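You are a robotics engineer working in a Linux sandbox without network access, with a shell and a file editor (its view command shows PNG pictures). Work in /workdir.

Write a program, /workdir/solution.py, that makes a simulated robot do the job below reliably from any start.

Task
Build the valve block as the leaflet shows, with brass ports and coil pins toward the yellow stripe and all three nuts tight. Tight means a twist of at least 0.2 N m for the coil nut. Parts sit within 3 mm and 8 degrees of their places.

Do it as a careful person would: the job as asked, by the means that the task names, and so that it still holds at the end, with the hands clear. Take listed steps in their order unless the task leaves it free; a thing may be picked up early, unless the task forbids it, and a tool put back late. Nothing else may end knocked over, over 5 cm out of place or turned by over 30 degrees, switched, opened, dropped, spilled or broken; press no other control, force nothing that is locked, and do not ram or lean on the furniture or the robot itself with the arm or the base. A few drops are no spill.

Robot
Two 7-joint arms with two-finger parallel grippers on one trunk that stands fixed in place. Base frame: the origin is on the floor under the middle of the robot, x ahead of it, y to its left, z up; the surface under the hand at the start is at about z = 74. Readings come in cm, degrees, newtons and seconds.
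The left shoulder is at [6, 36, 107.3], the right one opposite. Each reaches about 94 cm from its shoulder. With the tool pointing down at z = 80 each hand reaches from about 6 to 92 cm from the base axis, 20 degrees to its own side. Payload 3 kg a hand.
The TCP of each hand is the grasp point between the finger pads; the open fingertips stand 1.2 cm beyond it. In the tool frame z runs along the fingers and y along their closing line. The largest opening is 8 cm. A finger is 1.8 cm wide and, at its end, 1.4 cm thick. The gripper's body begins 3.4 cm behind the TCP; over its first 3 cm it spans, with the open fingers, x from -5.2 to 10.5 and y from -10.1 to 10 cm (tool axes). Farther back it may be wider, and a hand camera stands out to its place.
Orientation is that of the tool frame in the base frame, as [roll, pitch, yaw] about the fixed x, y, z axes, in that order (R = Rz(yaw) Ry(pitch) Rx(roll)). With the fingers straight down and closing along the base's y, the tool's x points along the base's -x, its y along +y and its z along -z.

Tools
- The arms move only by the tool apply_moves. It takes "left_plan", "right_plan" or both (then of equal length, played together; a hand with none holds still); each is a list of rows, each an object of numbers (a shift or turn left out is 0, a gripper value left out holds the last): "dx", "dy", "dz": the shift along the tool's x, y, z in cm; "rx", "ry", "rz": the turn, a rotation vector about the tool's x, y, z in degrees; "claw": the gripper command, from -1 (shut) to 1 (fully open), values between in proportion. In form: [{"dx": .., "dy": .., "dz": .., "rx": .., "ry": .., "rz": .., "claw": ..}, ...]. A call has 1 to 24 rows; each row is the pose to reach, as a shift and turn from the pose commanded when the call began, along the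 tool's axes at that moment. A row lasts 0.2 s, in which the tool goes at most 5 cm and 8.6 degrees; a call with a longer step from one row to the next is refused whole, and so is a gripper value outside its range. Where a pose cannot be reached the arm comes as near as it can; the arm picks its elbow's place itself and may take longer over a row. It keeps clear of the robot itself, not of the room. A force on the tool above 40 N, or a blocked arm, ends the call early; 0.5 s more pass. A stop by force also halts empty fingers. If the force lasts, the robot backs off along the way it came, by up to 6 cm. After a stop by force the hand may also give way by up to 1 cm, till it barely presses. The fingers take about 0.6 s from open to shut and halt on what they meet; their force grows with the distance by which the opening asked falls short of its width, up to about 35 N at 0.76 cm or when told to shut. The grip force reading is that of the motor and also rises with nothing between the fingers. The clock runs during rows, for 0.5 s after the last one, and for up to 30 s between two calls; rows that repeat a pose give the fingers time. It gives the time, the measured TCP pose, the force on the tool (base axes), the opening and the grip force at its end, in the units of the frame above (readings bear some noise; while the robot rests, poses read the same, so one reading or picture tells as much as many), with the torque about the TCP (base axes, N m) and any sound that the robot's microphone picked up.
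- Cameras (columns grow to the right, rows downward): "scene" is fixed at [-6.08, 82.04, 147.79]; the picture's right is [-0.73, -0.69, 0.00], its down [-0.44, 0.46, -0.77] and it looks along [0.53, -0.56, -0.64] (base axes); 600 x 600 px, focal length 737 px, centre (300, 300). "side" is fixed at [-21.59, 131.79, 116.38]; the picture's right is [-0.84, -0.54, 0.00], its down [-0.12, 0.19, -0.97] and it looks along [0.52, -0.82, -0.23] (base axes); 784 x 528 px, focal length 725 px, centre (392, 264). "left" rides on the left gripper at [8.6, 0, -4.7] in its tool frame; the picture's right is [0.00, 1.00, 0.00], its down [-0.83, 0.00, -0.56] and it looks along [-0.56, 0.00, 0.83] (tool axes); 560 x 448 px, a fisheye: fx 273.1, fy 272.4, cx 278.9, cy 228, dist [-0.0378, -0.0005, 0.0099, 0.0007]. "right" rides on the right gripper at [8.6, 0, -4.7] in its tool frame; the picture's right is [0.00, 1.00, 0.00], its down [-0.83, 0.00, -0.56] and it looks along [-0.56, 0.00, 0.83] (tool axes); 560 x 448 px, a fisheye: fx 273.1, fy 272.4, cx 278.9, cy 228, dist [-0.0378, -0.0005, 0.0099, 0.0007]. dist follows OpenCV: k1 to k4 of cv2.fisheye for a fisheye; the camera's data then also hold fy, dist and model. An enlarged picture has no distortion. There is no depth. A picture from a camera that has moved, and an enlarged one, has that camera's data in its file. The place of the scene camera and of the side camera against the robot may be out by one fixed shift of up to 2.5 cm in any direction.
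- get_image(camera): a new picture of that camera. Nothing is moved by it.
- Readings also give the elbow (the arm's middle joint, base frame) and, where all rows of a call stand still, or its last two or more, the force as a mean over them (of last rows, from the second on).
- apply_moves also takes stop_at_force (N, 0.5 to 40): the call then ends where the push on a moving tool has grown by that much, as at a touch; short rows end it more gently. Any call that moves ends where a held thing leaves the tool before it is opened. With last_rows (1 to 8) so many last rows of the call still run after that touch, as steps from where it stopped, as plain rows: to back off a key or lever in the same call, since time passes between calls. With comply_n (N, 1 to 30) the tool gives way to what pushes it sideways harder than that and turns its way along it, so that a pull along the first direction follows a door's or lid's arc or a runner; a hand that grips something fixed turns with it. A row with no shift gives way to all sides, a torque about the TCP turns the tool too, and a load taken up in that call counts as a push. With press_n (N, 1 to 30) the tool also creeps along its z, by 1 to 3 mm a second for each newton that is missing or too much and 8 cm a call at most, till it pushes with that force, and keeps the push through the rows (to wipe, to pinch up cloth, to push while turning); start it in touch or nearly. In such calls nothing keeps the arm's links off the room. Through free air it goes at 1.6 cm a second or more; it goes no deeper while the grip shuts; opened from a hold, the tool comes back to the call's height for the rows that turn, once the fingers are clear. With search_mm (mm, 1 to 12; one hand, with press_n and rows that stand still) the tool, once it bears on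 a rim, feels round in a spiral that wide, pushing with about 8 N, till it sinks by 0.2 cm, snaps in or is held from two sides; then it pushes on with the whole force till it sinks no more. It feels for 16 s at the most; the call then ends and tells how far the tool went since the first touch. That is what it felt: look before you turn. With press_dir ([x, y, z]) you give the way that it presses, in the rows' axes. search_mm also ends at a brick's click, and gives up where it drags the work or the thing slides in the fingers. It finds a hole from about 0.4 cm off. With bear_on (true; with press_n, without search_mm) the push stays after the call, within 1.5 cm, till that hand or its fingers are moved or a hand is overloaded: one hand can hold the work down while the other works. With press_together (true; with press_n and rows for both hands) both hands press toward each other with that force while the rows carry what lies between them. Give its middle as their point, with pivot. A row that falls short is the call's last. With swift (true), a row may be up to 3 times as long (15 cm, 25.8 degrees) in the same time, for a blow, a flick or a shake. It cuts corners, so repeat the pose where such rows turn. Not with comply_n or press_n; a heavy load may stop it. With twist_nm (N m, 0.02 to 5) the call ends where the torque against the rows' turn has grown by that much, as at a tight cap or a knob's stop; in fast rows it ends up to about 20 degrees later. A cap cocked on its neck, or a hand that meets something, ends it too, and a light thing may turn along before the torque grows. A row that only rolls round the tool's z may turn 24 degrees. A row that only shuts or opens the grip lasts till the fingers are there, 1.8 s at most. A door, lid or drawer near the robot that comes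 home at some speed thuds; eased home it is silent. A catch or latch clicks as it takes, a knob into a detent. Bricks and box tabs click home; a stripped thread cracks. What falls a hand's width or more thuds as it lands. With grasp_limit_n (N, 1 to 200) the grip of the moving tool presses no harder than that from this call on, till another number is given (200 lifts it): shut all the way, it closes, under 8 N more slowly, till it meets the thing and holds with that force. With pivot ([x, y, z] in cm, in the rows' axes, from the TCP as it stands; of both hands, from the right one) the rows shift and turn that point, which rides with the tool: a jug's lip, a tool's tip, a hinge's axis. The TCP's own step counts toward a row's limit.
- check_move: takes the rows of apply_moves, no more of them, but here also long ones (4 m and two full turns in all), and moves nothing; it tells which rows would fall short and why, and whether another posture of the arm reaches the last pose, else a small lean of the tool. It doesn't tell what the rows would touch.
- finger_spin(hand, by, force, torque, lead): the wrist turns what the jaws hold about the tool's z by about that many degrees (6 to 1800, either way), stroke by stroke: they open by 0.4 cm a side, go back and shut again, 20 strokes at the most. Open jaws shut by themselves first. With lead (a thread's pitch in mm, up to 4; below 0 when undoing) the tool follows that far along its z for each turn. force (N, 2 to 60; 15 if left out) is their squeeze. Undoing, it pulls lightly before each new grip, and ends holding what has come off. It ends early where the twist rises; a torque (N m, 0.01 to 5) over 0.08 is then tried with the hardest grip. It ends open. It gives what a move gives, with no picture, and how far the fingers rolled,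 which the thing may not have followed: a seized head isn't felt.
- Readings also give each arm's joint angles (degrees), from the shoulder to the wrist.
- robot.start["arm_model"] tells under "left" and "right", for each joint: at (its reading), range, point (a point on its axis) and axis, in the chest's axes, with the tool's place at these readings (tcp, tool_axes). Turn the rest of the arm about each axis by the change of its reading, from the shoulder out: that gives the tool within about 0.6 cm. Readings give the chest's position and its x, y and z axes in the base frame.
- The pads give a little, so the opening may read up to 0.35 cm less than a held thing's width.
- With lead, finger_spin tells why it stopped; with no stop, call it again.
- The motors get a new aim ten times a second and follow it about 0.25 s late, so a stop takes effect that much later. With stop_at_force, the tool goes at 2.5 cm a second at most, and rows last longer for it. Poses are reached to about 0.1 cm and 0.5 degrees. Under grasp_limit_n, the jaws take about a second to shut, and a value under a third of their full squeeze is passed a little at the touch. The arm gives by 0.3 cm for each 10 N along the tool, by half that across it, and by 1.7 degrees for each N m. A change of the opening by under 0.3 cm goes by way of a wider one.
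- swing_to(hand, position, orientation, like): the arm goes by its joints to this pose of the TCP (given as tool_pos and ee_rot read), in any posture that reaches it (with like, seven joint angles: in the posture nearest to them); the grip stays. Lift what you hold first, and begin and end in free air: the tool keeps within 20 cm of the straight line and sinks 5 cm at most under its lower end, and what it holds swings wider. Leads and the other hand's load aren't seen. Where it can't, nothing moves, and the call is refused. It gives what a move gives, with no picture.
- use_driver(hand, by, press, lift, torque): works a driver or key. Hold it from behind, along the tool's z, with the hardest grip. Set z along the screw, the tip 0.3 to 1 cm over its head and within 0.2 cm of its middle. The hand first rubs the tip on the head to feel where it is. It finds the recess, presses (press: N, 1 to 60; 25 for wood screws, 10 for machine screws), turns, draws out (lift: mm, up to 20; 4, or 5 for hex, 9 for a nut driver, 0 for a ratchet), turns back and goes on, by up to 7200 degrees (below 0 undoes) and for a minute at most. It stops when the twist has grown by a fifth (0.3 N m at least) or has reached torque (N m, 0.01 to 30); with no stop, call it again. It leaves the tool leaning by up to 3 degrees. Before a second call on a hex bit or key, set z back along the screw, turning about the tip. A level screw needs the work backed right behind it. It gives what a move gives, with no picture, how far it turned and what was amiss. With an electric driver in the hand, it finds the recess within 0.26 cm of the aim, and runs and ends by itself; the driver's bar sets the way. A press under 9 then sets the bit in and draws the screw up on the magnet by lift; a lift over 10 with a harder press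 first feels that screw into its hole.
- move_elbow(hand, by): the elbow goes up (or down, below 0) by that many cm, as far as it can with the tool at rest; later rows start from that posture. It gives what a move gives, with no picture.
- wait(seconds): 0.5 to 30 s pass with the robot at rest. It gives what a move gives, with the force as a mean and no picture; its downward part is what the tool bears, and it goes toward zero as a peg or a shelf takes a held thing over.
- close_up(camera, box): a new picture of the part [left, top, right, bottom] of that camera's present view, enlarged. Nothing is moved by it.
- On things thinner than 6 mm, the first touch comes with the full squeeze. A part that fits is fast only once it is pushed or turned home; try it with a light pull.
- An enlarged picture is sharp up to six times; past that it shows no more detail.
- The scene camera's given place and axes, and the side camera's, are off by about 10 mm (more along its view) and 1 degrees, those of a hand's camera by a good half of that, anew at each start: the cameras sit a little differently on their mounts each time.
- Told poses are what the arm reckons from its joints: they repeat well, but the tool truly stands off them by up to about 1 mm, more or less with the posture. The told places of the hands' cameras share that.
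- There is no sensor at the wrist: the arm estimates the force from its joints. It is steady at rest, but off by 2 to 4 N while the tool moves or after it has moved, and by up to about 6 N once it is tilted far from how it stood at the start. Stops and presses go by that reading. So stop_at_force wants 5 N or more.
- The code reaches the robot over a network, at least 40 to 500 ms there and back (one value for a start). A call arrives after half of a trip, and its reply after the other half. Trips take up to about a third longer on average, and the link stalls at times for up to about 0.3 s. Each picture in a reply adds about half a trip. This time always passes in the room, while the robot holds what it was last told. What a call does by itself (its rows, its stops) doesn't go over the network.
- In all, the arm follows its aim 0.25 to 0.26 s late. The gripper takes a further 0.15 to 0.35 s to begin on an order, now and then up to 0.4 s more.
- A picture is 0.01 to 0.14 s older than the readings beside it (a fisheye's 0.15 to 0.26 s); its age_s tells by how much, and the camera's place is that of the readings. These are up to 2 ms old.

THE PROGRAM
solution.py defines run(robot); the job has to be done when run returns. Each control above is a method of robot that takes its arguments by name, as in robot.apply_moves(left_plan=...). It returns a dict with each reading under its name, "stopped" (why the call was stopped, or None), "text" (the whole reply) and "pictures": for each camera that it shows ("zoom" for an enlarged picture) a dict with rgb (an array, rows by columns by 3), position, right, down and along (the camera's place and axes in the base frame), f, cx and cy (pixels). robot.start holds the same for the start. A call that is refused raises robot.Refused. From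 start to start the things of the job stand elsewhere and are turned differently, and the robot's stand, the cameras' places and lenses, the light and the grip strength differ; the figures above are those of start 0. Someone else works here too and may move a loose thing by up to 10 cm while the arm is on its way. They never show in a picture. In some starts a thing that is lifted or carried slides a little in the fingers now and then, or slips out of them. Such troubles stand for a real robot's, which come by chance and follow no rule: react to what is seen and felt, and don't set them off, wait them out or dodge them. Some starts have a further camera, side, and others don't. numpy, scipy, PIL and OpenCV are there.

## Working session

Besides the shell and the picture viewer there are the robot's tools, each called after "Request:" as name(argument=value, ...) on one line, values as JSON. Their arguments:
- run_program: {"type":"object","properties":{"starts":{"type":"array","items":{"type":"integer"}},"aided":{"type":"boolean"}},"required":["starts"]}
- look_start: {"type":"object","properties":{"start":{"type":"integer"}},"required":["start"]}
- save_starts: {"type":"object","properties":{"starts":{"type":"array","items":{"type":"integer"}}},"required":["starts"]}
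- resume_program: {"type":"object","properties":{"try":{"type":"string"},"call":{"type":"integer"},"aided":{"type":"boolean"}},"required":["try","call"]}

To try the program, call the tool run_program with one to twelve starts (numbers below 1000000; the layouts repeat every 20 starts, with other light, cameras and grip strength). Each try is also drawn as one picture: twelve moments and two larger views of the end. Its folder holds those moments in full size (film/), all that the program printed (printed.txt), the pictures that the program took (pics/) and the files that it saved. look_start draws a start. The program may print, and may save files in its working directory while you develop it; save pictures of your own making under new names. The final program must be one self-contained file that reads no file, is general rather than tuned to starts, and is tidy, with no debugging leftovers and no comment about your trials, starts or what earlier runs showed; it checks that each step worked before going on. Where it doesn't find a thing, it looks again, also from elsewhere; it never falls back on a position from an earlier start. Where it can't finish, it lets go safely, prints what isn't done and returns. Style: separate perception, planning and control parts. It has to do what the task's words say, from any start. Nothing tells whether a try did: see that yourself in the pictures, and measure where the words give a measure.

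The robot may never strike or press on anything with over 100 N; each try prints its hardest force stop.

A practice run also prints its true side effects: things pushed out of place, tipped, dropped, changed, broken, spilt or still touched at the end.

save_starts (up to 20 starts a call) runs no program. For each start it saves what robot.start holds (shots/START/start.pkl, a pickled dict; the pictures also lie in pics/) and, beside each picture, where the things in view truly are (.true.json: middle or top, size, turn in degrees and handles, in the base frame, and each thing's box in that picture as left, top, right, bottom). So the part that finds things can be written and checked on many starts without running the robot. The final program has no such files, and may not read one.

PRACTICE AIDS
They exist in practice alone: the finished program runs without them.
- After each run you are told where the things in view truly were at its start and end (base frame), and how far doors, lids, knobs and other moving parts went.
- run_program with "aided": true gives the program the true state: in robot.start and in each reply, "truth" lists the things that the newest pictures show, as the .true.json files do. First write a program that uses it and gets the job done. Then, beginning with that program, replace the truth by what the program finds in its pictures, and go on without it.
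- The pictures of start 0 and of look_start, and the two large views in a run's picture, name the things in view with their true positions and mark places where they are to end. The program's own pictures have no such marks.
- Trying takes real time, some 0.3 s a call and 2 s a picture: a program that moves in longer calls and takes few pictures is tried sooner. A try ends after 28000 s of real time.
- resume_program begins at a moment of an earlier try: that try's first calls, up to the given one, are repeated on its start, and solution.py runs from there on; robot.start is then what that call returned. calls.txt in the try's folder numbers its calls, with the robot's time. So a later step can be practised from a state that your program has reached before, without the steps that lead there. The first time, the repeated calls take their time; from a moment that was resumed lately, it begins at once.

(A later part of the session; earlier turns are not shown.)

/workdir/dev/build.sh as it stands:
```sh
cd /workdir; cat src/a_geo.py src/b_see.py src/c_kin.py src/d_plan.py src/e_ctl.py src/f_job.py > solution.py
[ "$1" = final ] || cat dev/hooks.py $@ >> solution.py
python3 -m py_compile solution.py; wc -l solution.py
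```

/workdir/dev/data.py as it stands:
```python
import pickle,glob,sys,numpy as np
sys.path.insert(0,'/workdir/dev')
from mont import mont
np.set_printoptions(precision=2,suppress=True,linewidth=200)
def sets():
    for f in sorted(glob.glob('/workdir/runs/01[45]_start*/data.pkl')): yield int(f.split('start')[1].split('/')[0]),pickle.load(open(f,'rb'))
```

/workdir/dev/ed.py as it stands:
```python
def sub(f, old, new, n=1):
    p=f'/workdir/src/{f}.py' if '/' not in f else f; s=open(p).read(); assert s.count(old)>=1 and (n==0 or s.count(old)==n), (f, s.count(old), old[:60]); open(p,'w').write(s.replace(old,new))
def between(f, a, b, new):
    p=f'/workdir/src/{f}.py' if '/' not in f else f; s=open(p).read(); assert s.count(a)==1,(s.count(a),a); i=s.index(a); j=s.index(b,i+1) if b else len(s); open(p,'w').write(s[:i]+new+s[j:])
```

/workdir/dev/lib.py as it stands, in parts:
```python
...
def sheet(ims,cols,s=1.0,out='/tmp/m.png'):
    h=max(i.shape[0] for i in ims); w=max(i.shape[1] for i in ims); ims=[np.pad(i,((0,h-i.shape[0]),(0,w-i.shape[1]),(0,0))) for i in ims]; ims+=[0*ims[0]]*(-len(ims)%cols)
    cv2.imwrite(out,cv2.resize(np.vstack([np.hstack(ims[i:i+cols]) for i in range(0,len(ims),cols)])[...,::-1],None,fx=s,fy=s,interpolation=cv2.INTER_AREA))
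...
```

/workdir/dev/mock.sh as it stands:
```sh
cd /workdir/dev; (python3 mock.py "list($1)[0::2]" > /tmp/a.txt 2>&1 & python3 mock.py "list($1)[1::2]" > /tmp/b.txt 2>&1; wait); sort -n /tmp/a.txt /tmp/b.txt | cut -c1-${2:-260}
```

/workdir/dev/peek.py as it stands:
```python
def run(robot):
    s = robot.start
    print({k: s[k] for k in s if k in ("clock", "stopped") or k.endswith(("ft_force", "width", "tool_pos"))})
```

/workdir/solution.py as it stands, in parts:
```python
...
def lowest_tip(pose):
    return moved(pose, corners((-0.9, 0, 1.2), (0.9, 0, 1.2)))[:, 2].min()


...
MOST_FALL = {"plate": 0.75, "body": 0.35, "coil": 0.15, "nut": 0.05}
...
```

Request:
resume_program(try="036_start1012", call=123)

```text
start 1012: the program ran to its end; ended at 287 s after 0 calls; force stops 1, the hardest at 40 N; side effects: vb seal0 is still touched; picture: runs/046_start1012/film.png
truly, at the start (base frame, cm): valve manifold middle [53.7, 0.3, 78.5], turned 26.0 degrees; seal plate middle [47.0, 37.1, 75.6], turned -56.0 degrees; valve body middle [40.3, 19.1, 75.2], turned 90.0 degrees; solenoid coil middle [44.6, -29.9, 75.4], turned 82.0 degrees; seal plate middle [50.5, 31.9, 75.6], turned -56.0 degrees; valve body middle [51.1, 15.6, 75.2], turned 165.0 degrees; solenoid coil middle [63.1, -16.6, 75.4], turned 170.0 degrees; seal plate middle [53.9, 26.8, 75.6], turned -56.0 degrees; valve body middle [33.5, 35.2, 75.2], turned 121.0 degrees; solenoid coil middle [56.7, -11.2, 75.4], turned 171.0 degrees; coil nut middle [36.8, -7.6, 74.7], turned 57.0 degrees; coil nut middle [47.1, -15.9, 74.7], turned -110.0 degrees; coil nut middle [34.3, -37.3, 74.7], turned -120.0 degrees; leaflet middle [83.0, 5.8, 87.3], turned -81.0 degrees
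truly, at the end (base frame, cm): valve manifold middle [53.6, 0.4, 78.5], turned 25.0 degrees; seal plate middle [47.0, 37.1, 75.6], turned -56.0 degrees; valve body middle [40.3, 19.1, 75.2], turned 90.0 degrees; solenoid coil middle [44.6, -29.9, 75.4], turned 82.0 degrees; seal plate middle [48.1, -2.2, 77.0], turned 26.0 degrees; valve body middle [51.1, 15.6, 75.2], turned 165.0 degrees; solenoid coil middle [63.1, -16.6, 75.4], turned 170.0 degrees; seal plate middle [53.1, 0.2, 77.0], turned 25.0 degrees; valve body middle [33.5, 35.2, 75.2], turned 121.0 degrees; solenoid coil middle [56.7, -11.2, 75.4], turned 171.0 degrees; coil nut middle [36.8, -7.6, 74.7], turned 57.0 degrees; coil nut middle [47.1, -15.9, 74.7], turned -110.0 degrees; coil nut middle [34.3, -37.3, 74.7], turned -120.0 degrees; seal rest middle [50.5, 31.9, 74.7], turned -56.0 degrees; blue plug middle [39.1, 59.5, 74.7], turned -90.0 degrees; blue air hose middle [51.0, 62.5, 74.3]
{'stopped': None, 'clock': 286.9, 'left_tool_pos': [45.17, 35.82, 76.56], 'left_ft_force': [0.2, 0.2, -0.2], 'left_width': 2.7, 'right_tool_pos': [48.02, -29.03, 108.04], 'right_ft_force': [-0.5, -0.5, 0.2], 'right_width': 3.91}
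```

```bash
cd /workdir; cp dev/final_v2.py solution.py
```

```text
(no output)
```

```bash
cd /workdir; cp dev/peek.py solution.py; grep -n "AJAR *[=,].*=\|AJAR =" src/*.py
```

```text
src/d_plan.py:3:OPEN, AJAR, SHUT = 4.4, 3.6, 0.0
src/d_plan.py:246:        return pose is not None and hand_clearance(pose, AJAR, obstacles, APART) >= APART
```

Request:
resume_program(try="036_start1012", call=114)

```text
start 1012: the program ran to its end; ended at 267 s after 0 calls; force stops 1, the hardest at 40 N; side effects: none; picture: runs/047_start1012/film.png
truly, at the start (base frame, cm): valve manifold middle [53.7, 0.3, 78.5], turned 26.0 degrees; seal plate middle [47.0, 37.1, 75.6], turned -56.0 degrees; valve body middle [40.3, 19.1, 75.2], turned 90.0 degrees; solenoid coil middle [44.6, -29.9, 75.4], turned 82.0 degrees; seal plate middle [50.5, 31.9, 75.6], turned -56.0 degrees; valve body middle [51.1, 15.6, 75.2], turned 165.0 degrees; solenoid coil middle [63.1, -16.6, 75.4], turned 170.0 degrees; seal plate middle [53.9, 26.8, 75.6], turned -56.0 degrees; valve body middle [33.5, 35.2, 75.2], turned 121.0 degrees; solenoid coil middle [56.7, -11.2, 75.4], turned 171.0 degrees; coil nut middle [36.8, -7.6, 74.7], turned 57.0 degrees; coil nut middle [47.1, -15.9, 74.7], turned -110.0 degrees; coil nut middle [34.3, -37.3, 74.7], turned -120.0 degrees; leaflet middle [83.0, 5.8, 87.3], turned -81.0 degrees
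truly, at the end (base frame, cm): valve manifold middle [53.6, 0.4, 78.5], turned 25.0 degrees; seal plate middle [47.0, 37.1, 75.6], turned -56.0 degrees; valve body middle [40.3, 19.1, 75.2], turned 90.0 degrees; solenoid coil middle [44.6, -29.9, 75.4], turned 82.0 degrees; seal plate middle [48.1, -2.2, 77.0], turned 26.0 degrees; valve body middle [51.1, 15.6, 75.2], turned 165.0 degrees; solenoid coil middle [63.1, -16.6, 75.4], turned 170.0 degrees; seal plate middle [53.1, 0.2, 77.0], turned 25.0 degrees; valve body middle [33.5, 35.2, 75.2], turned 121.0 degrees; solenoid coil middle [56.7, -11.2, 75.4], turned 171.0 degrees; coil nut middle [36.8, -7.6, 74.7], turned 57.0 degrees; coil nut middle [47.1, -15.9, 74.7], turned -110.0 degrees; coil nut middle [34.3, -37.3, 74.7], turned -120.0 degrees; leaflet middle [83.0, 5.8, 87.3], turned -81.0 degrees; blue plug middle [39.1, 59.5, 74.7], turned -90.0 degrees; blue plug middle [39.1, 65.5, 74.7], turned -90.0 degrees
{'stopped': 'stopped in row 1 (right hand): the force on the tool passed its limit at 40 N (the readings are from after the stop); the commanded pose is now the measured one', 'clock': 267.0, 'left_tool_pos': [38.0, 62.0, 108.02], 'left_ft_force': [0.3, -0.2, -2.1], 'left_width': 4.34, 'right_tool_pos': [54.09, -1.82, 78.07], 'right_ft_force': [-1.7, -1.5, -0.7], 'right_width': 3.6}
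```

```bash
cd /workdir; cp dev/final_v2.py solution.py
```

```text
(no output)
```

```bash
cd /workdir; sed -n 1,135p src/d_plan.py; grep -n "def hand_boxes" -A28 src/*.py; grep -n "def hand_clearance" -A14 src/*.py
```

```text
OPEN, AJAR, SHUT = 4.4, 3.6, 0.0
PARKING = {"left": hand_pose((38, 62, 108), 0, 12), "right": hand_pose((48, -29, 108), 0, 15)}
LOOK_HEIGHT = 6.0
APART = 2.0
LONGEST_STROKE = 80
TIPPING_PITCH = 50
# Where the TCP goes on each part (along it, and above its underside), and how far it may be let fall.
GRIP_POINT = {"plate": (-3.2, 1.15), "body": (-1.0, 2.4), "coil": (0.0, 2.2), "nut": (0.0, 1.5)}
MOST_FALL = {"plate": 0.75, "body": 0.35, "coil": 0.15, "nut": 0.05}

Grasp = namedtuple("Grasp", "cost arm yaw pitch twist offset opening")
Transfer = namedtuple("Transfer", "thing grasp relay")
Tightening = namedtuple("Tightening", "turner grip stroke holder path opening")


def grip_pose(thing, grasp):
    """The hand's pose in the frame of a part, once the fingers have shut on it."""
    kind, centre = thing.kind, (thing.kind.low + thing.kind.high) / 2
    along, height = GRIP_POINT[kind.layer]
    if kind is kind.upright:
        grip = hand_pose((0, along + grasp.offset if grasp.yaw % 180 else centre[1], height), grasp.yaw, grasp.pitch)
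    else:
        grip = hand_pose(centre, grasp.yaw, grasp.pitch) @ shift(z=-0.4)
    return raised(grip, max(0.0, TABLE + (0.1 if kind is PLATE else 0.3) - lowest_point(thing.pose @ grip, OPEN)))


def grasp_pose(thing, grasp):
    return rolled(thing.pose @ grip_pose(thing, grasp), grasp.twist)


def look_pose(thing, grasp):
    """Where the hand stops to look before it takes a part; higher where its pitch brings the camera down."""
    return raised(grasp_pose(thing, grasp), LOOK_HEIGHT + max(0.0, -grasp.pitch / 6))


def as_load(thing, grasp):
    return Thing(thing.kind, inv(grip_pose(thing, grasp)))


def setting_pose(hand, load):
    """The hand's pose at the height at which its load is on the table, or as near to it as the hand allows."""
    underside = min(moved(hand @ load.pose, solid.points)[:, 2].min() for solid in load.kind.model[0])
    return raised(hand, TABLE - min(underside, lowest_point(hand, OPEN) - 0.15))


def rights(kind, grasp):
    """Whether pitching the hand as far as it goes tips a tumbled part onto a steady face nearer to its underside."""
    after = turn("y", 90) @ turn("z", -grasp.yaw) @ kind.tumble
    height = abs(after[2, :3]) @ (kind.upright.high - kind.upright.low)
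    nearer, steady = after[2, 2] > kind.tumble[2, 2] + 0.9, after[2, 1] < 0.9 and height < 5
    return TIPPING_PITCH - grasp.pitch > 65 and nearer and steady


class Planner:
    """Chooses hands, grips and places from what is known of the bench."""

    def __init__(self, bench, arms):
        self.bench, self.arms = bench, arms
        self.setbacks = []
        self.parked_other = {}
        for arm, other in itertools.permutations(arms):
            pose = PARKING[other.side]
            self.parked_other[arm] = arm_boxes(other.chain, other.chain.posture(pose), pose, OPEN)

    def reaches(self, arm, pose):
        """Whether the arm gets to a pose while the other is parked."""
        joints, other = arm.chain.posture(pose), self.parked_other[arm]
        return (joints is not None and hand_clearance(pose, OPEN, other, 7) > 6
                and clearance(arm.chain.forearm(joints), other + self.bench.fixed_boxes()) > Chain.LINK_RADIUS + 2)

    def accessible(self, arm, pose, opening, obstacles, margin=0.4):
        """Whether the hand can come straight down to the pose."""
        heights = (0, 1.5, 3, 4.5, LOOK_HEIGHT, max(LOOK_HEIGHT, TRAVEL_HEIGHT - pose[2, 3]))
        return (all(hand_clearance(raised(pose, height), opening, obstacles) > margin for height in heights)
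                and all(self.reaches(arm, raised(pose, height)) for height in (0, heights[-1])))

    def grasps(self, thing, square):
        """The ways to take a part, the best first. A grasp that is not square may turn the part as it shuts."""
        kind, grasps = thing.kind, []
        yaws = range(0, 360, 30 if square else 10) if kind.is_round else (90, 270) if square else (90, 270, 0, 180)
        twists = (0,) if square or kind.is_round else (0, -15, 15, -30, 30)
        offsets = (0, 1.5, 3, 4.5) if kind is PLATE and not square else (0,)
        pitches = range(-24, 49, 6) if not square else (0,) if kind in (PLATE, NUT) else range(-18, 19, 6)
        for arm, yaw, twist in itertools.product(self.arms, yaws, twists):
            width = (kind.high - kind.low)[0 if yaw % 180 else 1]
            opening = min(8.0, max(OPEN, width + 1.2) + abs(twist) / 25)
            values = arm.chain.describe(thing.pose @ hand_pose((0, 0, 0), yaw - twist))
            cost = (abs(twist) / 10 + 5 * (not 2 < width < 3) + (values[5] / 150) ** 2
                    + abs(values[1] - arm.chain.shoulder[1]) / 40 + (kind is PLATE and yaw == 90)
                    + 2 * self.setbacks.count((kind, arm, yaw)) + 3 * (thing.quality < 0.5))
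            grasps += [Grasp(cost + abs(pitch) / 8 + offset / 9, arm, yaw, pitch, twist, offset, opening)
                       for pitch in pitches for offset in offsets if yaw % 180 or not offset]
        return sorted(grasps, key=lambda grasp: grasp.cost)

    def can_take(self, thing, grasp, obstacles, margin=0.4):
        deep_enough = lowest_tip(grip_pose(thing, grasp)) < 0.6 * thing.kind.high[2]
        return deep_enough and self.accessible(grasp.arm, grasp_pose(thing, grasp), grasp.opening, obstacles, margin)

    def release_height(self, kind, station, grip, leeway=0.0):
        """How far above its seat the hand has to let a part go, or None where that is too far."""
        centred = grip @ shift(y=inv(grip)[1, 3])
        seated, boxes = self.bench.seat(station, kind) @ centred, self.bench.block_boxes()
        return next((height for height in np.arange(0.04, MOST_FALL[kind.layer] + leeway, 0.05)
                     if hand_clearance(raised(seated, height), AJAR, boxes) > 0.1), None)

    def can_fit(self, arm, kind, station, grip):
        pose = self.bench.seat(station, kind) @ grip
        sweep = (0, 45, 90, 135, 170) if kind is NUT else (0,)
        return (arm.chain.describe(pose)[5] - sweep[-1] > -150
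                and all(self.accessible(arm, pose @ turn("z", roll), AJAR, self.bench.fixed_boxes()) for roll in sweep)
                and self.release_height(kind, station, grip) is not None)

    def useful_grasp(self, thing, station, obstacles):
        """The best grasp that brings an upright part to the station or rights a tumbled one, or None."""
        kind = thing.kind
        if thing.leans:
            return None
        if kind is kind.upright:
            return next((grasp for grasp in self.grasps(thing, square=True) if self.can_take(thing, grasp, obstacles)
                         and self.can_fit(grasp.arm, kind, station, grip_pose(thing, grasp))), None)
        return next((grasp for grasp in sorted(self.grasps(thing, square=False), key=lambda grasp: grasp.pitch)
                     if not grasp.twist and rights(kind, grasp) and self.can_take(thing, grasp, obstacles)), None)

    def grasp_on_post(self, thing, station):
        for grasp in self.grasps(thing, square=True):
            if (self.accessible(grasp.arm, grasp_pose(thing, grasp), AJAR, self.bench.obstacles(), 0.0)
                    and self.can_fit(grasp.arm, thing.kind, station, grip_pose(thing, grasp))):
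                return grasp
        raise Failure(f"no hand can get at the {thing.kind.name} on its post")

    def places(self, arm, load, origin, obstacles, tipping=False):
        """Poses in which a hand can set its load down, flat or tipping it, the handiest first."""
        spots = self.bench.bare_spots
src/a_geo.py:259:def hand_boxes(opening, pose=np.eye(4)):
src/a_geo.py-260-    """The hand in its tool frame: fingers, body, side box, wrist, camera and its stalk."""
src/a_geo.py-261-    pad = opening / 2
src/a_geo.py-262-    camera = pose @ shift(8.6, 0, -4.7) @ turn("y", -34)
src/a_geo.py-263-    fingers = [box((-0.9, side * inner, top), (0.9, side * outer, tip), pose) for side in (-1, 1)
src/a_geo.py-264-               for inner, outer, top, tip in ((pad, pad + 1.45, -0.9, 1.2), (pad + 0.8, pad + 2.2, -1.9, -0.9),
src/a_geo.py-265-                                              (pad + 0.8, pad + 3.0, -3.4, -1.9))]
src/a_geo.py-266-    return fingers + [box((-2.1, -10.1, -6.5), (2.1, 10.1, -3.43), pose),
src/a_geo.py-267-                      box((-3.1, -10.4, -17.5), (3.1, 10.4, -6.5), pose),
src/a_geo.py-268-                      box((-5.2, -1.9, -10), (-2.1, 1.9, -4.53), pose),
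src/a_geo.py-269-                      box((-4.6, -4.6, -29), (4.6, 4.6, -10.5), pose),
src/a_geo.py-270-                      box((-1.45, -1.45, -1.45), (1.45, 1.45, 1.45), camera),
src/a_geo.py-271-                      box((-7.5, -0.7, -0.6), (-1.45, 0.7, 0.6), camera)]
src/c_kin.py:46:def hand_clearance(pose, opening, obstacles, most=4.0):
src/c_kin.py-47-    return clearance(moved(pose, hand_points(round(opening, 1))), obstacles, most)
src/c_kin.py-48-
src/c_kin.py-49-
src/c_kin.py-50-def lowest_point(pose, opening):
src/c_kin.py-51-    return moved(pose, hand_points(round(opening, 1)))[:, 2].min()
src/c_kin.py-52-
src/c_kin.py-53-
src/c_kin.py-54-def lowest_tip(pose):
src/c_kin.py-55-    return moved(pose, corners((-0.9, 0, 1.2), (0.9, 0, 1.2)))[:, 2].min()
src/c_kin.py-56-
src/c_kin.py-57-
src/c_kin.py-58-class Chain:
src/c_kin.py-59-    """The kinematics of one arm."""
src/c_kin.py-60-
```

```bash
cd /workdir/dev; cat > e1.py <<'EOF'
from ed import *
sub('d_plan','''        return next((height for height in np.arange(0.04, MOST_FALL[kind.layer] + leeway, 0.05)
''','''        least = max(0.04, TIP_ROOM - lowest_tip(grip))
        return next((height for height in np.arange(least, MOST_FALL[kind.layer] + leeway, 0.05)
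''')
sub('d_plan','APART = 2.0\n','APART = 2.0\nTIP_ROOM = 0.28\n')
EOF
python3 e1.py; sh build.sh final; awk 'length>120' ../solution.py; sh mock.sh 'range(0,20,2)' 200; cp ../solution.py final_v3.py
```

```text
2022 solution.py
0 ok l80n l55c/ l55n 1347/28s
2 ok Rb Rc r55n/ l60c/ l55n 1408/20s
4 ok Rp Rn r80n l60c l70n 1393/25s LIMITl7@2
6 ok l55n l70c r55n 1312/18s
8 ok Rp l80c r75c l55n 1339/26s
10 ok Rn l55n r60c/ r55n 1408/29s
12 ok Rn r80n l55c/ l55n 1354/31s
14 ok Rc l55n r75c l55n 1395/22s
16 ok l80n l70c r70n 1288/24s LIMITl3@12
18 ok Rp Rc r55n r55c/ l60n 1432/25s
```

Request:
run_program(starts=[3001,3002,3003,3004,3005,3006,3007,3008,3009,3010])

```text
start 3001: the program ran to its end; ended at 1848 s after 810 calls; force stops 0; side effects: none; picture: runs/048_start3001/film.png
truly, at the start (base frame, cm): valve manifold middle [42.2, 18.5, 78.5], turned -39.0 degrees; seal plate middle [48.3, 45.2, 75.6], turned -111.0 degrees; valve body middle [55.5, 37.2, 75.2], turned -174.0 degrees; solenoid coil middle [38.2, -15.2, 75.4], turned 124.0 degrees; seal plate middle [46.0, 39.4, 75.6], turned -111.0 degrees; valve body middle [51.9, 55.2, 75.2], turned 27.0 degrees; solenoid coil middle [28.3, -5.5, 75.4], turned 178.0 degrees; seal plate middle [43.8, 33.6, 75.6], turned -111.0 degrees; valve body middle [58.7, 19.6, 75.2], turned 82.0 degrees; solenoid coil middle [63.9, -26.1, 75.4], turned -126.0 degrees; coil nut middle [59.7, 12.0, 74.7], turned 73.0 degrees; coil nut middle [44.0, 6.4, 74.7], turned -151.0 degrees; coil nut middle [38.7, 5.1, 74.7], turned 12.0 degrees; leaflet middle [78.7, 22.4, 87.3], turned -90.0 degrees; seal rest middle [46.0, 39.4, 74.7], turned -111.0 degrees
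truly, at the end (base frame, cm): valve manifold middle [42.2, 18.5, 78.5], turned -44.0 degrees; seal plate middle [45.7, 15.1, 77.0], turned -44.0 degrees; valve body middle [37.5, 22.5, 78.4], turned -45.0 degrees; solenoid coil middle [45.9, 15.4, 80.8], turned -45.0 degrees; seal plate middle [37.8, 22.8, 77.0], turned -45.0 degrees; valve body middle [41.5, 18.7, 78.4], turned -46.0 degrees; solenoid coil middle [42.0, 19.3, 80.8], turned -45.0 degrees; seal plate middle [41.8, 18.9, 77.0], turned -44.0 degrees; valve body middle [45.4, 14.8, 78.4], turned -45.0 degrees; solenoid coil middle [38.1, 23.1, 80.8], turned -45.0 degrees; coil nut middle [38.5, 23.5, 82.9], turned -14.0 degrees; coil nut middle [46.4, 15.8, 82.9], turned 123.0 degrees; coil nut middle [42.4, 19.6, 82.9], turned -81.0 degrees; blue plug middle [34.1, 69.5, 74.7], turned -90.0 degrees; blue plug middle [34.1, 75.5, 74.7], turned -90.0 degrees; blue air hose middle [46.0, 72.5, 74.3]
Station 2: the right arm stopped: stopped in row 11 (right hand): the held thing left the tool; the commanded pose is now the measured one.
Station 2: the left arm stopped: stopped in row 9 (left hand): the held thing left the tool; the commanded pose is now the measured one.
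Station 2: the right arm stopped: stopped in row 11 (right hand): the held thing left the tool; the commanded pose is now the measured one.
Station 2: the left arm stopped: stopped in row 8 (left hand): the held thing left the tool; the commanded pose is now the measured one.
Station 3: no coil was found.

start 3002: the program ran to its end; ended at 1554 s after 755 calls; force stops 0; side effects: vb nut0 on the floor; picture: runs/048_start3002/film.png
truly, at the start (base frame, cm): valve manifold middle [60.4, 23.8, 78.5], turned 12.0 degrees; seal plate middle [51.0, 47.7, 75.6], turned -112.0 degrees; valve body middle [47.6, 58.4, 75.2], turned 103.0 degrees; solenoid coil middle [83.4, -1.6, 75.4], turned 177.0 degrees; seal plate middle [48.7, 41.9, 75.6], turned -112.0 degrees; valve body middle [39.2, 39.6, 75.2], turned 174.0 degrees; solenoid coil middle [74.3, -1.5, 75.4], turned 82.0 degrees; seal plate middle [46.3, 36.2, 75.6], turned -112.0 degrees; valve body middle [62.8, 36.4, 75.2], turned 106.0 degrees; solenoid coil middle [47.1, -25.0, 75.4], turned -43.0 degrees; coil nut middle [51.6, 1.9, 74.7], turned 68.0 degrees; coil nut middle [39.7, -5.3, 74.7], turned -178.0 degrees; coil nut middle [43.7, 0.1, 74.7], turned 137.0 degrees; seal rest middle [48.7, 41.9, 74.7], turned -112.0 degrees; leaflet middle [86.7, 26.9, 87.3], turned -91.0 degrees
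truly, at the end (base frame, cm): valve manifold middle [60.3, 23.9, 78.5], turned 12.0 degrees; seal plate middle [65.1, 25.0, 77.0], turned 12.0 degrees; valve body middle [54.4, 22.3, 78.4], turned 12.0 degrees; solenoid coil middle [65.0, 25.3, 80.8], turned 12.0 degrees; seal plate middle [59.7, 23.8, 77.0], turned 12.0 degrees; valve body middle [59.8, 23.4, 78.4], turned 12.0 degrees; solenoid coil middle [59.6, 24.2, 80.8], turned 12.0 degrees; seal plate middle [54.4, 22.6, 77.0], turned 12.0 degrees; valve body middle [65.2, 24.6, 78.4], turned 13.0 degrees; solenoid coil middle [54.3, 23.0, 80.8], turned 12.0 degrees; coil nut middle [58.0, 14.2, 0.7], turned -180.0 degrees; coil nut middle [59.5, 24.8, 83.1], turned 19.0 degrees; coil nut middle [54.2, 23.6, 83.1], turned 174.0 degrees; blue plug middle [44.0, 69.5, 74.7], turned -90.0 degrees; blue plug middle [44.0, 75.5, 74.7], turned -90.0 degrees; green plug middle [44.0, 81.5, 74.7], turned -90.0 degrees
Station 2: the left arm stopped: stopped in row 8 (left hand): the held thing left the tool; the commanded pose is now the measured one.
Station 1: the right arm stopped: stopped in row 7 (right hand): the held thing left the tool; the commanded pose is now the measured one.
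Station 1: the left arm stopped: stopped in row 7 (left hand): the held thing left the tool; the commanded pose is now the measured one.
Station 2: the left arm stopped: stopped in row 9 (left hand): the held thing left the tool; the commanded pose is now the measured one.
Station 2: the left arm stopped: stopped in row 11 (left hand): the held thing left the tool; the commanded pose is now the measured one.
Station 3: no nut was found.
Station 3: no nut was found.
Station 3: no nut was found.
Station 3: no nut was found.
Station 3: no nut was found.
Station 3: no nut was found.
Station 3: no nut was found.
Station 3: no nut was found.
Giving up: the nut could not be fitted on station 3.
Not done: the nut of station 1 is not known to be tight.
Not done: the nut of station 2 is not known to be tight.
Not done: station 3 lacks its nut.

start 3003: the program ran to its end; ended at 1519 s after 619 calls; force stops 0; side effects: none; picture: runs/048_start3003/film.png
truly, at the start (base frame, cm): valve manifold middle [58.0, 22.2, 78.5], turned -171.0 degrees; seal plate middle [46.8, 43.3, 75.6], turned -84.0 degrees; valve body middle [63.4, 47.6, 75.2], turned 132.0 degrees; solenoid coil middle [40.3, -25.2, 75.4], turned 75.0 degrees; seal plate middle [47.5, 37.2, 75.6], turned -84.0 degrees; valve body middle [41.8, 59.0, 75.2], turned 15.0 degrees; solenoid coil middle [64.4, 8.6, 75.4], turned 144.0 degrees; seal plate middle [48.2, 31.0, 75.6], turned -84.0 degrees; valve body middle [42.6, 12.5, 75.2], turned 68.0 degrees; solenoid coil middle [54.7, 13.3, 75.4], turned 13.0 degrees; coil nut middle [56.3, -19.0, 74.7], turned -116.0 degrees; coil nut middle [72.8, -25.7, 74.7], turned 19.0 degrees; coil nut middle [46.4, -11.8, 74.7], turned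 -127.0 degrees; leaflet middle [83.8, 23.3, 87.3], turned -91.0 degrees; seal rest middle [47.5, 37.2, 74.7], turned -84.0 degrees
truly, at the end (base frame, cm): valve manifold middle [58.1, 22.1, 78.5], turned -175.0 degrees; seal plate middle [53.2, 21.7, 77.0], turned -176.0 degrees; valve body middle [64.2, 23.0, 78.4], turned -175.0 degrees; solenoid coil middle [58.7, 21.8, 80.8], turned -177.0 degrees; seal plate middle [64.2, 22.6, 77.0], turned -175.0 degrees; valve body middle [58.7, 22.5, 78.4], turned -176.0 degrees; solenoid coil middle [64.2, 22.3, 80.8], turned -176.0 degrees; seal plate middle [58.7, 22.1, 77.0], turned -175.0 degrees; valve body middle [53.2, 22.0, 78.4], turned -176.0 degrees; solenoid coil middle [53.3, 21.2, 80.8], turned -176.0 degrees; coil nut middle [53.3, 20.7, 82.9], turned 15.0 degrees; coil nut middle [58.8, 21.1, 82.9], turned 152.0 degrees; coil nut middle [64.3, 21.6, 82.9], turned 16.0 degrees; blue plug middle [44.0, 69.5, 74.7], turned -90.0 degrees; blue plug middle [44.0, 75.5, 74.7], turned -90.0 degrees; green plug middle [44.0, 81.5, 74.7], turned -90.0 degrees

start 3004: the program ran to its end; ended at 1383 s after 603 calls; force stops 0; side effects: none; picture: runs/048_start3004/film.png
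truly, at the start (base frame, cm): valve manifold middle [47.8, 7.8, 78.5], turned 70.0 degrees; seal plate middle [38.9, 43.1, 75.6], turned -90.0 degrees; valve body middle [32.1, 20.9, 75.2], turned 26.0 degrees; solenoid coil middle [46.6, -16.1, 75.4], turned -170.0 degrees; seal plate middle [38.8, 36.9, 75.6], turned -90.0 degrees; valve body middle [49.2, 35.5, 75.2], turned 92.0 degrees; solenoid coil middle [40.9, -20.5, 75.4], turned -171.0 degrees; seal plate middle [38.8, 30.7, 75.6], turned -90.0 degrees; valve body middle [58.0, 50.3, 75.2], turned -13.0 degrees; solenoid coil middle [41.3, -10.8, 75.4], turned -3.0 degrees; coil nut middle [29.8, -16.7, 74.7], turned -67.0 degrees; coil nut middle [34.0, -24.9, 74.7], turned 27.0 degrees; coil nut middle [35.2, 9.3, 74.7], turned 85.0 degrees; leaflet middle [80.2, 11.3, 87.3], turned -98.0 degrees; seal rest middle [38.8, 36.9, 74.7], turned -90.0 degrees
truly, at the end (base frame, cm): valve manifold middle [48.0, 7.3, 78.5], turned 66.0 degrees; seal plate middle [50.0, 11.9, 77.0], turned 66.0 degrees; valve body middle [46.0, 1.6, 78.4], turned 66.0 degrees; solenoid coil middle [47.4, 6.9, 80.8], turned 65.0 degrees; seal plate middle [47.8, 6.8, 77.0], turned 66.0 degrees; valve body middle [48.2, 6.6, 78.4], turned 66.0 degrees; solenoid coil middle [45.3, 1.9, 80.8], turned 69.0 degrees; seal plate middle [45.6, 1.8, 77.0], turned 67.0 degrees; valve body middle [50.4, 11.7, 78.4], turned 66.0 degrees; solenoid coil middle [49.7, 12.0, 80.8], turned 65.0 degrees; coil nut middle [46.9, 7.2, 82.9], turned -50.0 degrees; coil nut middle [49.1, 12.2, 82.9], turned 47.0 degrees; coil nut middle [44.7, 2.2, 82.9], turned 111.0 degrees; blue plug middle [34.0, 69.5, 74.7], turned -90.0 degrees;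 blue plug middle [34.0, 75.5, 74.7], turned -90.0 degrees; blue air hose middle [46.0, 72.5, 74.3]

start 3005: the program ran to its end; ended at 1227 s after 588 calls; force stops 0; side effects: none; picture: runs/048_start3005/film.png
truly, at the start (base frame, cm): valve manifold middle [54.4, 8.5, 78.5], turned -46.0 degrees; seal plate middle [53.5, 44.6, 75.6], turned -99.0 degrees; valve body middle [69.2, 14.1, 75.2], turned -51.0 degrees; solenoid coil middle [71.3, 1.1, 75.4], turned 86.0 degrees; seal plate middle [52.5, 38.5, 75.6], turned -99.0 degrees; valve body middle [43.2, 27.4, 75.2], turned -46.0 degrees; solenoid coil middle [52.1, -9.7, 75.4], turned -71.0 degrees; seal plate middle [51.6, 32.4, 75.6], turned -99.0 degrees; valve body middle [64.1, 30.4, 75.2], turned 98.0 degrees; solenoid coil middle [48.4, -23.1, 75.4], turned -5.0 degrees; coil nut middle [65.1, -26.8, 74.7], turned 90.0 degrees; coil nut middle [70.6, 7.0, 74.7], turned 122.0 degrees; coil nut middle [39.4, 5.0, 74.7], turned 137.0 degrees; seal rest middle [52.5, 38.5, 74.7], turned -99.0 degrees; leaflet middle [88.6, 18.1, 87.3], turned -86.0 degrees
truly, at the end (base frame, cm): valve manifold middle [54.7, 8.8, 78.5], turned -48.0 degrees; seal plate middle [58.0, 5.2, 77.0], turned -48.0 degrees; valve body middle [50.3, 13.1, 78.4], turned -49.0 degrees; solenoid coil middle [58.3, 5.5, 80.8], turned -48.0 degrees; seal plate middle [54.3, 9.3, 77.0], turned -49.0 degrees; valve body middle [54.0, 9.0, 78.4], turned -48.0 degrees; solenoid coil middle [54.6, 9.5, 80.8], turned -48.0 degrees; seal plate middle [50.6, 13.3, 77.0], turned -49.0 degrees; valve body middle [57.7, 5.0, 78.4], turned -47.0 degrees; solenoid coil middle [50.9, 13.6, 80.8], turned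 -49.0 degrees; coil nut middle [51.3, 14.0, 82.9], turned -9.0 degrees; coil nut middle [55.0, 9.9, 82.9], turned 21.0 degrees; coil nut middle [58.7, 5.8, 82.9], turned 48.0 degrees; blue plug middle [44.0, 69.5, 74.7], turned -90.0 degrees; blue plug middle [44.0, 75.5, 74.7], turned -90.0 degrees; green plug middle [44.0, 81.5, 74.7], turned -90.0 degrees
Station 1: the left arm stopped: stopped in row 11 (left hand): the held thing left the tool; the commanded pose is now the measured one.

start 3006: the program ran to its end; ended at 1485 s after 622 calls; force stops 0; side effects: none; picture: runs/048_start3006/film.png
truly, at the start (base frame, cm): valve manifold middle [53.0, 9.4, 78.5], turned -90.0 degrees; seal plate middle [48.4, 44.2, 75.6], turned -112.0 degrees; valve body middle [52.5, 24.8, 75.2], turned 125.0 degrees; solenoid coil middle [60.1, 17.6, 75.4], turned 96.0 degrees; seal plate middle [46.1, 38.5, 75.6], turned -112.0 degrees; valve body middle [62.4, 31.1, 75.2], turned 58.0 degrees; solenoid coil middle [44.8, -18.4, 75.4], turned -111.0 degrees; seal plate middle [43.8, 32.7, 75.6], turned -112.0 degrees; valve body middle [38.1, 23.3, 75.2], turned 120.0 degrees; solenoid coil middle [55.8, -5.0, 75.4], turned -113.0 degrees; coil nut middle [42.3, -4.0, 74.7], turned -73.0 degrees; coil nut middle [44.6, 14.4, 74.7], turned 164.0 degrees; coil nut middle [40.6, 8.3, 74.7], turned -163.0 degrees; leaflet middle [81.7, 11.6, 87.3], turned -81.0 degrees; seal rest middle [46.1, 38.5, 74.7], turned -112.0 degrees
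truly, at the end (base frame, cm): valve manifold middle [53.3, 9.3, 78.5], turned -92.0 degrees; seal plate middle [53.2, 4.4, 77.0], turned -92.0 degrees; valve body middle [53.1, 15.4, 78.4], turned -92.0 degrees; solenoid coil middle [53.6, 4.4, 80.8], turned -94.0 degrees; seal plate middle [53.5, 15.4, 77.0], turned -92.0 degrees; valve body middle [53.0, 10.0, 78.4], turned -92.0 degrees; solenoid coil middle [53.9, 15.3, 80.8], turned -92.0 degrees; seal plate middle [53.3, 9.9, 77.0], turned -91.0 degrees; valve body middle [52.8, 4.4, 78.4], turned -93.0 degrees; solenoid coil middle [53.7, 9.9, 80.8], turned -93.0 degrees; coil nut middle [54.2, 4.4, 82.9], turned 141.0 degrees; coil nut middle [54.3, 9.9, 82.9], turned 29.0 degrees; coil nut middle [54.5, 15.4, 82.9], turned 61.0 degrees; blue plug middle [39.0, 64.5, 74.7], turned -90.0 degrees; blue plug middle [39.0, 70.5, 74.7], turned -90.0 degrees; green plug middle [39.0, 76.5, 74.7], turned -90.0 degrees
Station 1: the nut is not where it was.

start 3007: the program ran to its end; ended at 1738 s after 707 calls; force stops 0; side effects: none; picture: runs/048_start3007/film.png
truly, at the start (base frame, cm): valve manifold middle [41.2, 9.8, 78.5], turned -16.0 degrees; seal plate middle [44.6, 45.1, 75.6], turned -101.0 degrees; valve body middle [49.3, 21.2, 75.2], turned -87.0 degrees; solenoid coil middle [59.2, 0.2, 75.4], turned 97.0 degrees; seal plate middle [43.4, 39.0, 75.6], turned -101.0 degrees; valve body middle [67.3, 8.8, 75.2], turned 10.0 degrees; solenoid coil middle [48.9, -13.7, 75.4], turned 123.0 degrees; seal plate middle [42.3, 32.9, 75.6], turned -101.0 degrees; valve body middle [53.8, 32.0, 75.2], turned -43.0 degrees; solenoid coil middle [39.6, -13.5, 75.4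], turned 94.0 degrees; coil nut middle [56.9, 12.7, 74.7], turned -94.0 degrees; coil nut middle [35.5, -21.1, 74.7], turned -80.0 degrees; coil nut middle [79.3, -9.9, 74.7], turned 129.0 degrees; leaflet middle [84.5, 20.6, 87.3], turned -84.0 degrees; seal rest middle [43.4, 39.0, 74.7], turned -101.0 degrees
truly, at the end (base frame, cm): valve manifold middle [41.7, 9.9, 78.5], turned -18.0 degrees; seal plate middle [46.4, 8.3, 77.0], turned -18.0 degrees; valve body middle [35.8, 11.4, 78.4], turned -18.0 degrees; solenoid coil middle [41.3, 10.4, 80.8], turned -20.0 degrees; seal plate middle [41.1, 10.1, 77.0], turned -18.0 degrees; valve body middle [41.0, 9.7, 78.4], turned -18.0 degrees; solenoid coil middle [46.5, 8.7, 80.8], turned -19.0 degrees; seal plate middle [35.9, 11.8, 77.0], turned -18.0 degrees; valve body middle [46.2, 8.0, 78.4], turned -18.0 degrees; solenoid coil middle [36.1, 12.2, 80.8], turned -19.0 degrees; coil nut middle [41.4, 11.0, 82.9], turned -151.0 degrees; coil nut middle [36.2, 12.7, 82.9], turned -145.0 degrees; coil nut middle [46.7, 9.3, 82.9], turned 60.0 degrees; blue plug middle [39.1, 64.5, 74.7], turned -90.0 degrees; blue plug middle [39.1, 70.5, 74.7], turned -90.0 degrees; green plug middle [39.1, 76.5, 74.7], turned -90.0 degrees
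Station 1: the right arm stopped: stopped in row 21 (right hand): the held thing left the tool; the commanded pose is now the measured one.
Station 3: the nut is not where it was.
Tightening nut 3: the hands have no room beside each other.

start 3008: the program ran to its end; ended at 1332 s after 633 calls; force stops 0; side effects: none; picture: runs/048_start3008/film.png
truly, at the start (base frame, cm): valve manifold middle [59.4, 8.6, 78.5], turned 161.0 degrees; seal plate middle [46.6, 46.0, 75.6], turned -122.0 degrees; valve body middle [65.7, 39.9, 75.2], turned 101.0 degrees; solenoid coil middle [57.7, -10.7, 75.4], turned -26.0 degrees; seal plate middle [43.4, 40.8, 75.6], turned -122.0 degrees; valve body middle [59.9, 32.4, 75.2], turned 81.0 degrees; solenoid coil middle [63.8, -24.9, 75.4], turned -80.0 degrees; seal plate middle [40.1, 35.5, 75.6], turned -122.0 degrees; valve body middle [59.6, 48.1, 75.2], turned 98.0 degrees; solenoid coil middle [68.0, -1.9, 75.4], turned 155.0 degrees; coil nut middle [56.5, 21.0, 74.7], turned 57.0 degrees; coil nut middle [39.0, 9.8, 74.7], turned 35.0 degrees; coil nut middle [51.5, -14.3, 74.7], turned -114.0 degrees; leaflet middle [90.4, 16.2, 87.3], turned -97.0 degrees; seal rest middle [43.4, 40.8, 74.7], turned -122.0 degrees
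truly, at the end (base frame, cm): valve manifold middle [59.2, 8.4, 78.5], turned 156.0 degrees; seal plate middle [59.8, 8.2, 77.0], turned 155.0 degrees; valve body middle [65.0, 6.3, 78.4], turned 155.0 degrees; solenoid coil middle [59.6, 7.8, 80.8], turned 154.0 degrees; seal plate middle [64.8, 5.9, 77.0], turned 155.0 degrees; valve body middle [59.9, 8.5, 78.4], turned 155.0 degrees; solenoid coil middle [64.6, 5.5, 80.8], turned 154.0 degrees; seal plate middle [54.8, 10.4, 77.0], turned 156.0 degrees; valve body middle [55.0, 10.8, 78.4], turned 155.0 degrees; solenoid coil middle [54.7, 10.1, 80.8], turned 155.0 degrees; coil nut middle [54.3, 9.5, 82.9], turned -130.0 degrees; coil nut middle [59.4, 7.2, 82.9], turned 152.0 degrees; coil nut middle [64.4, 5.0, 82.9], turned -6.0 degrees; blue plug middle [44.0, 69.5, 74.7], turned -90.0 degrees; blue plug middle [44.0, 75.5, 74.7], turned -90.0 degrees; green plug middle [44.0, 81.5, 74.7], turned -90.0 degrees
Station 1: the left arm stopped: stopped in row 2 (left hand): the held thing left the tool; the commanded pose is now the measured one.

start 3009: the program ran to its end; ended at 1339 s after 615 calls; force stops 0; side effects: none; picture: runs/048_start3009/film.png
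truly, at the start (base frame, cm): valve manifold middle [49.0, -6.6, 78.5], turned -99.0 degrees; seal plate middle [31.5, 28.1, 75.6], turned -95.0 degrees; valve body middle [58.7, 15.4, 75.2], turned 22.0 degrees; solenoid coil middle [34.8, -10.5, 75.4], turned 21.0 degrees; seal plate middle [30.9, 21.9, 75.6], turned -95.0 degrees; valve body middle [49.0, 9.6, 75.2], turned -27.0 degrees; solenoid coil middle [38.2, -30.5, 75.4], turned -67.0 degrees; seal plate middle [30.4, 15.8, 75.6], turned -95.0 degrees; valve body middle [45.9, 23.8, 75.2], turned 81.0 degrees; solenoid coil middle [61.9, -35.7, 75.4], turned 47.0 degrees; coil nut middle [37.3, -21.4, 74.7], turned 131.0 degrees; coil nut middle [57.9, -25.7, 74.7], turned 107.0 degrees; coil nut middle [41.7, -35.8, 74.7], turned 104.0 degrees; leaflet middle [78.8, -7.7, 87.3], turned -84.0 degrees
truly, at the end (base frame, cm): valve manifold middle [49.3, -6.6, 78.5], turned -104.0 degrees; seal plate middle [48.1, -11.4, 77.0], turned -104.0 degrees; valve body middle [50.4, -0.6, 78.4], turned -104.0 degrees; solenoid coil middle [48.5, -11.5, 80.8], turned -105.0 degrees; seal plate middle [49.4, -6.0, 77.0], turned -102.0 degrees; valve body middle [49.1, -6.0, 78.4], turned -104.0 degrees; solenoid coil middle [51.1, -0.8, 80.8], turned -105.0 degrees; seal plate middle [50.8, -0.8, 77.0], turned -104.0 degrees; valve body middle [47.8, -11.3, 78.4], turned -104.0 degrees; solenoid coil middle [49.8, -6.2, 80.8], turned -105.0 degrees; coil nut middle [49.1, -11.6, 82.9], turned -25.0 degrees; coil nut middle [50.4, -6.3, 82.9], turned -47.0 degrees; coil nut middle [51.7, -1.0, 82.9], turned -52.0 degrees; blue plug middle [34.0, 59.5, 74.7], turned -90.0 degrees; blue plug middle [34.0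, 65.5, 74.7], turned -90.0 degrees; green plug middle [34.0, 71.5, 74.7], turned -90.0 degrees
Station 3: the yellow body is not where it was.

start 3010: the program ran to its end; ended at 1330 s after 604 calls; force stops 0; side effects: none; picture: runs/048_start3010/film.png
truly, at the start (base frame, cm): valve manifold middle [39.8, -4.6, 78.5], turned -134.0 degrees; seal plate middle [42.3, 36.4, 75.6], turned -102.0 degrees; valve body middle [45.5, 15.1, 75.2], turned 80.0 degrees; solenoid coil middle [50.4, 22.9, 75.4], turned 116.0 degrees; seal plate middle [41.0, 30.4, 75.6], turned -102.0 degrees; valve body middle [51.7, 33.7, 75.2], turned -66.0 degrees; solenoid coil middle [64.8, -24.2, 75.4], turned 85.0 degrees; seal plate middle [39.7, 24.3, 75.6], turned -102.0 degrees; valve body middle [31.7, 16.6, 75.2], turned 58.0 degrees; solenoid coil middle [37.7, -41.4, 75.4], turned 111.0 degrees; coil nut middle [38.6, -17.6, 74.7], turned 95.0 degrees; coil nut middle [56.8, 12.9, 74.7], turned 90.0 degrees; coil nut middle [34.9, -24.1, 74.7], turned 129.0 degrees; leaflet middle [77.8, 13.0, 87.3], turned -83.0 degrees; seal rest middle [41.0, 30.4, 74.7], turned -102.0 degrees
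truly, at the end (base frame, cm): valve manifold middle [39.7, -4.9, 78.5], turned -135.0 degrees; seal plate middle [44.1, -0.6, 77.0], turned -135.0 degrees; valve body middle [43.7, -0.3, 78.4], turned -137.0 degrees; solenoid coil middle [40.4, -4.8, 80.8], turned -134.0 degrees; seal plate middle [40.2, -4.5, 77.0], turned -135.0 degrees; valve body middle [39.9, -4.2, 78.4], turned -135.0 degrees; solenoid coil middle [44.3, -0.9, 80.8], turned -136.0 degrees; seal plate middle [36.3, -8.4, 77.0], turned -136.0 degrees; valve body middle [36.0, -8.1, 78.4], turned -136.0 degrees; solenoid coil middle [36.5, -8.6, 80.8], turned -136.0 degrees; coil nut middle [37.0, -9.1, 82.9], turned -89.0 degrees; coil nut middle [44.8, -1.3, 82.9], turned -95.0 degrees; coil nut middle [40.9, -5.2, 82.9], turned -57.0 degrees; blue plug middle [34.0, 59.5, 74.7], turned -90.0 degrees; blue plug middle [34.0, 65.5, 74.7], turned -90.0 degrees; green plug middle [34.0, 71.5, 74.7], turned -90.0 degrees
```

```bash
cd /workdir; ls runs/048_start3002/pics | grep png | sed 's/.png//; s/_zoom/z/; s/_left/L/; s/_right/R/' | sort -n | tr '\n' ' ' | cut -c1-2500; echo; grep -n "TRAVEL_HEIGHT =" src/*.py; cat dev/drops.py | head -30; cat dev/drop.sh
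```

```text
000L 000R 000_scene 000_side 003L 006L 008L 014R 017R 019R 022z 024z 030z 033z 038z 048z 050z 053z 055z 058z 061z 066z 072z 073z 082z 088z 093z 099z 100z 109z 112z 116z 120z 121z 130z 134z 139z 145z 146z 155z 157z 162z 169L 172L 174L 179R 181R 183R 190z 194z 199z 203z 204z 213z 218z 234z 238z 246z 247z 255z 262z 266z 269z 270z 279z 282z 287z 293z 294z 302z 306z 322z 326z 330z 331z 340z 347z 351z 359R 364R 366R 372L 374L 378L 385z 387z 389z 393z 400L 402L 407L 410R 412R 414R 420z 422z 430z 434z 437z 438z 473z 480z 486z 497L 499L 504L 507R 509R 511R 517z 519z 522z 524z 536L 538L 542L 545R 547R 549R 556z 558z 563z 575z 578z 592z 594z 596z 598z 600z 604z 607z 608z 643z 647L 649L 654L 657R 659R 661R 664z 671L 673L 675L 681R 683R 685R 690z 695L 697L 701L 704R 706R 708R 713z 719L 721L 723L 728R 730R 732R 737z 742L 744L 746L 751R 753R 755R 761z 766L 768L 772L 775R 777R 779R 784z 789L 791L 793L 798R 800R 802R 808z 

src/c_kin.py:7:TRAVEL_HEIGHT = TABLE + 14.0
import pickle,glob,re,sys,numpy as np
def T(run,n):
    d=pickle.load(open(f'{run}/v{n}.pkl','rb')); tr=d['truth']; return (tr if isinstance(tr,list) else sum(tr.values(),[])),d
for f in sorted(sum([glob.glob(f'/workdir/runs/{r}*/log.txt') for r in sys.argv[1:]],[])):
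    run=f[:-8]
    for l in open(f):
        if 'PRINT' in l and 'left the tool' in l:
            n=int(re.search(r' p(\d+)\]',l)[1]); tr,d=T(run,n)
            if not tr: continue
            tr=[t for t in tr if t['name'] in('coil nut','solenoid coil','valve body','seal plate')]
            t=min(tr,key=lambda t:np.linalg.norm((t['centre']-d['tool'][:3,3])[:2])); others=[p[:3,3] for k,p in d['loose']]
            seen={tuple(u['centre']):u for i in range(1,7) for u in T(run,n+i)[0] if u['name']==t['name'] and u['centre'][2]<76.9}
            new=[u for u in seen.values() if all(np.linalg.norm((u['centre']-o)[:2])>2.2 for o in others)]
            print(run[-11:],l.split(']')[0][1:],re.search(r'row \d+',l)[0],t['name'],t['centre'],'->',[(u['centre'],u['tilt'],round(float(np.linalg.norm(np.subtract(u['centre'],t['centre']))),1)) for u in new])
cd /workdir/dev; (python3 t_drop.py "list($1)[0::2]" > /tmp/a.txt 2>&1 & python3 t_drop.py "list($1)[1::2]" > /tmp/b.txt 2>&1; wait); sort -k3,4 /tmp/a.txt /tmp/b.txt | cut -c1-160
```

```bash
cd /workdir/dev; python3 - <<'EOF'
from lib import *
d='/workdir/runs/048_start3002/pics/'
ims=[]
for n in ('364_right','410_right','507_right','545_right','657_right','647_left'):
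    im=cv2.imread(d+n+'.png')[...,::-1].copy(); cv2.putText(im,n,(4,430),0,.8,(255,0,0),2); ims.append(im)
sheet(ims,3,1)
EOF
```

```text
(no output)
```

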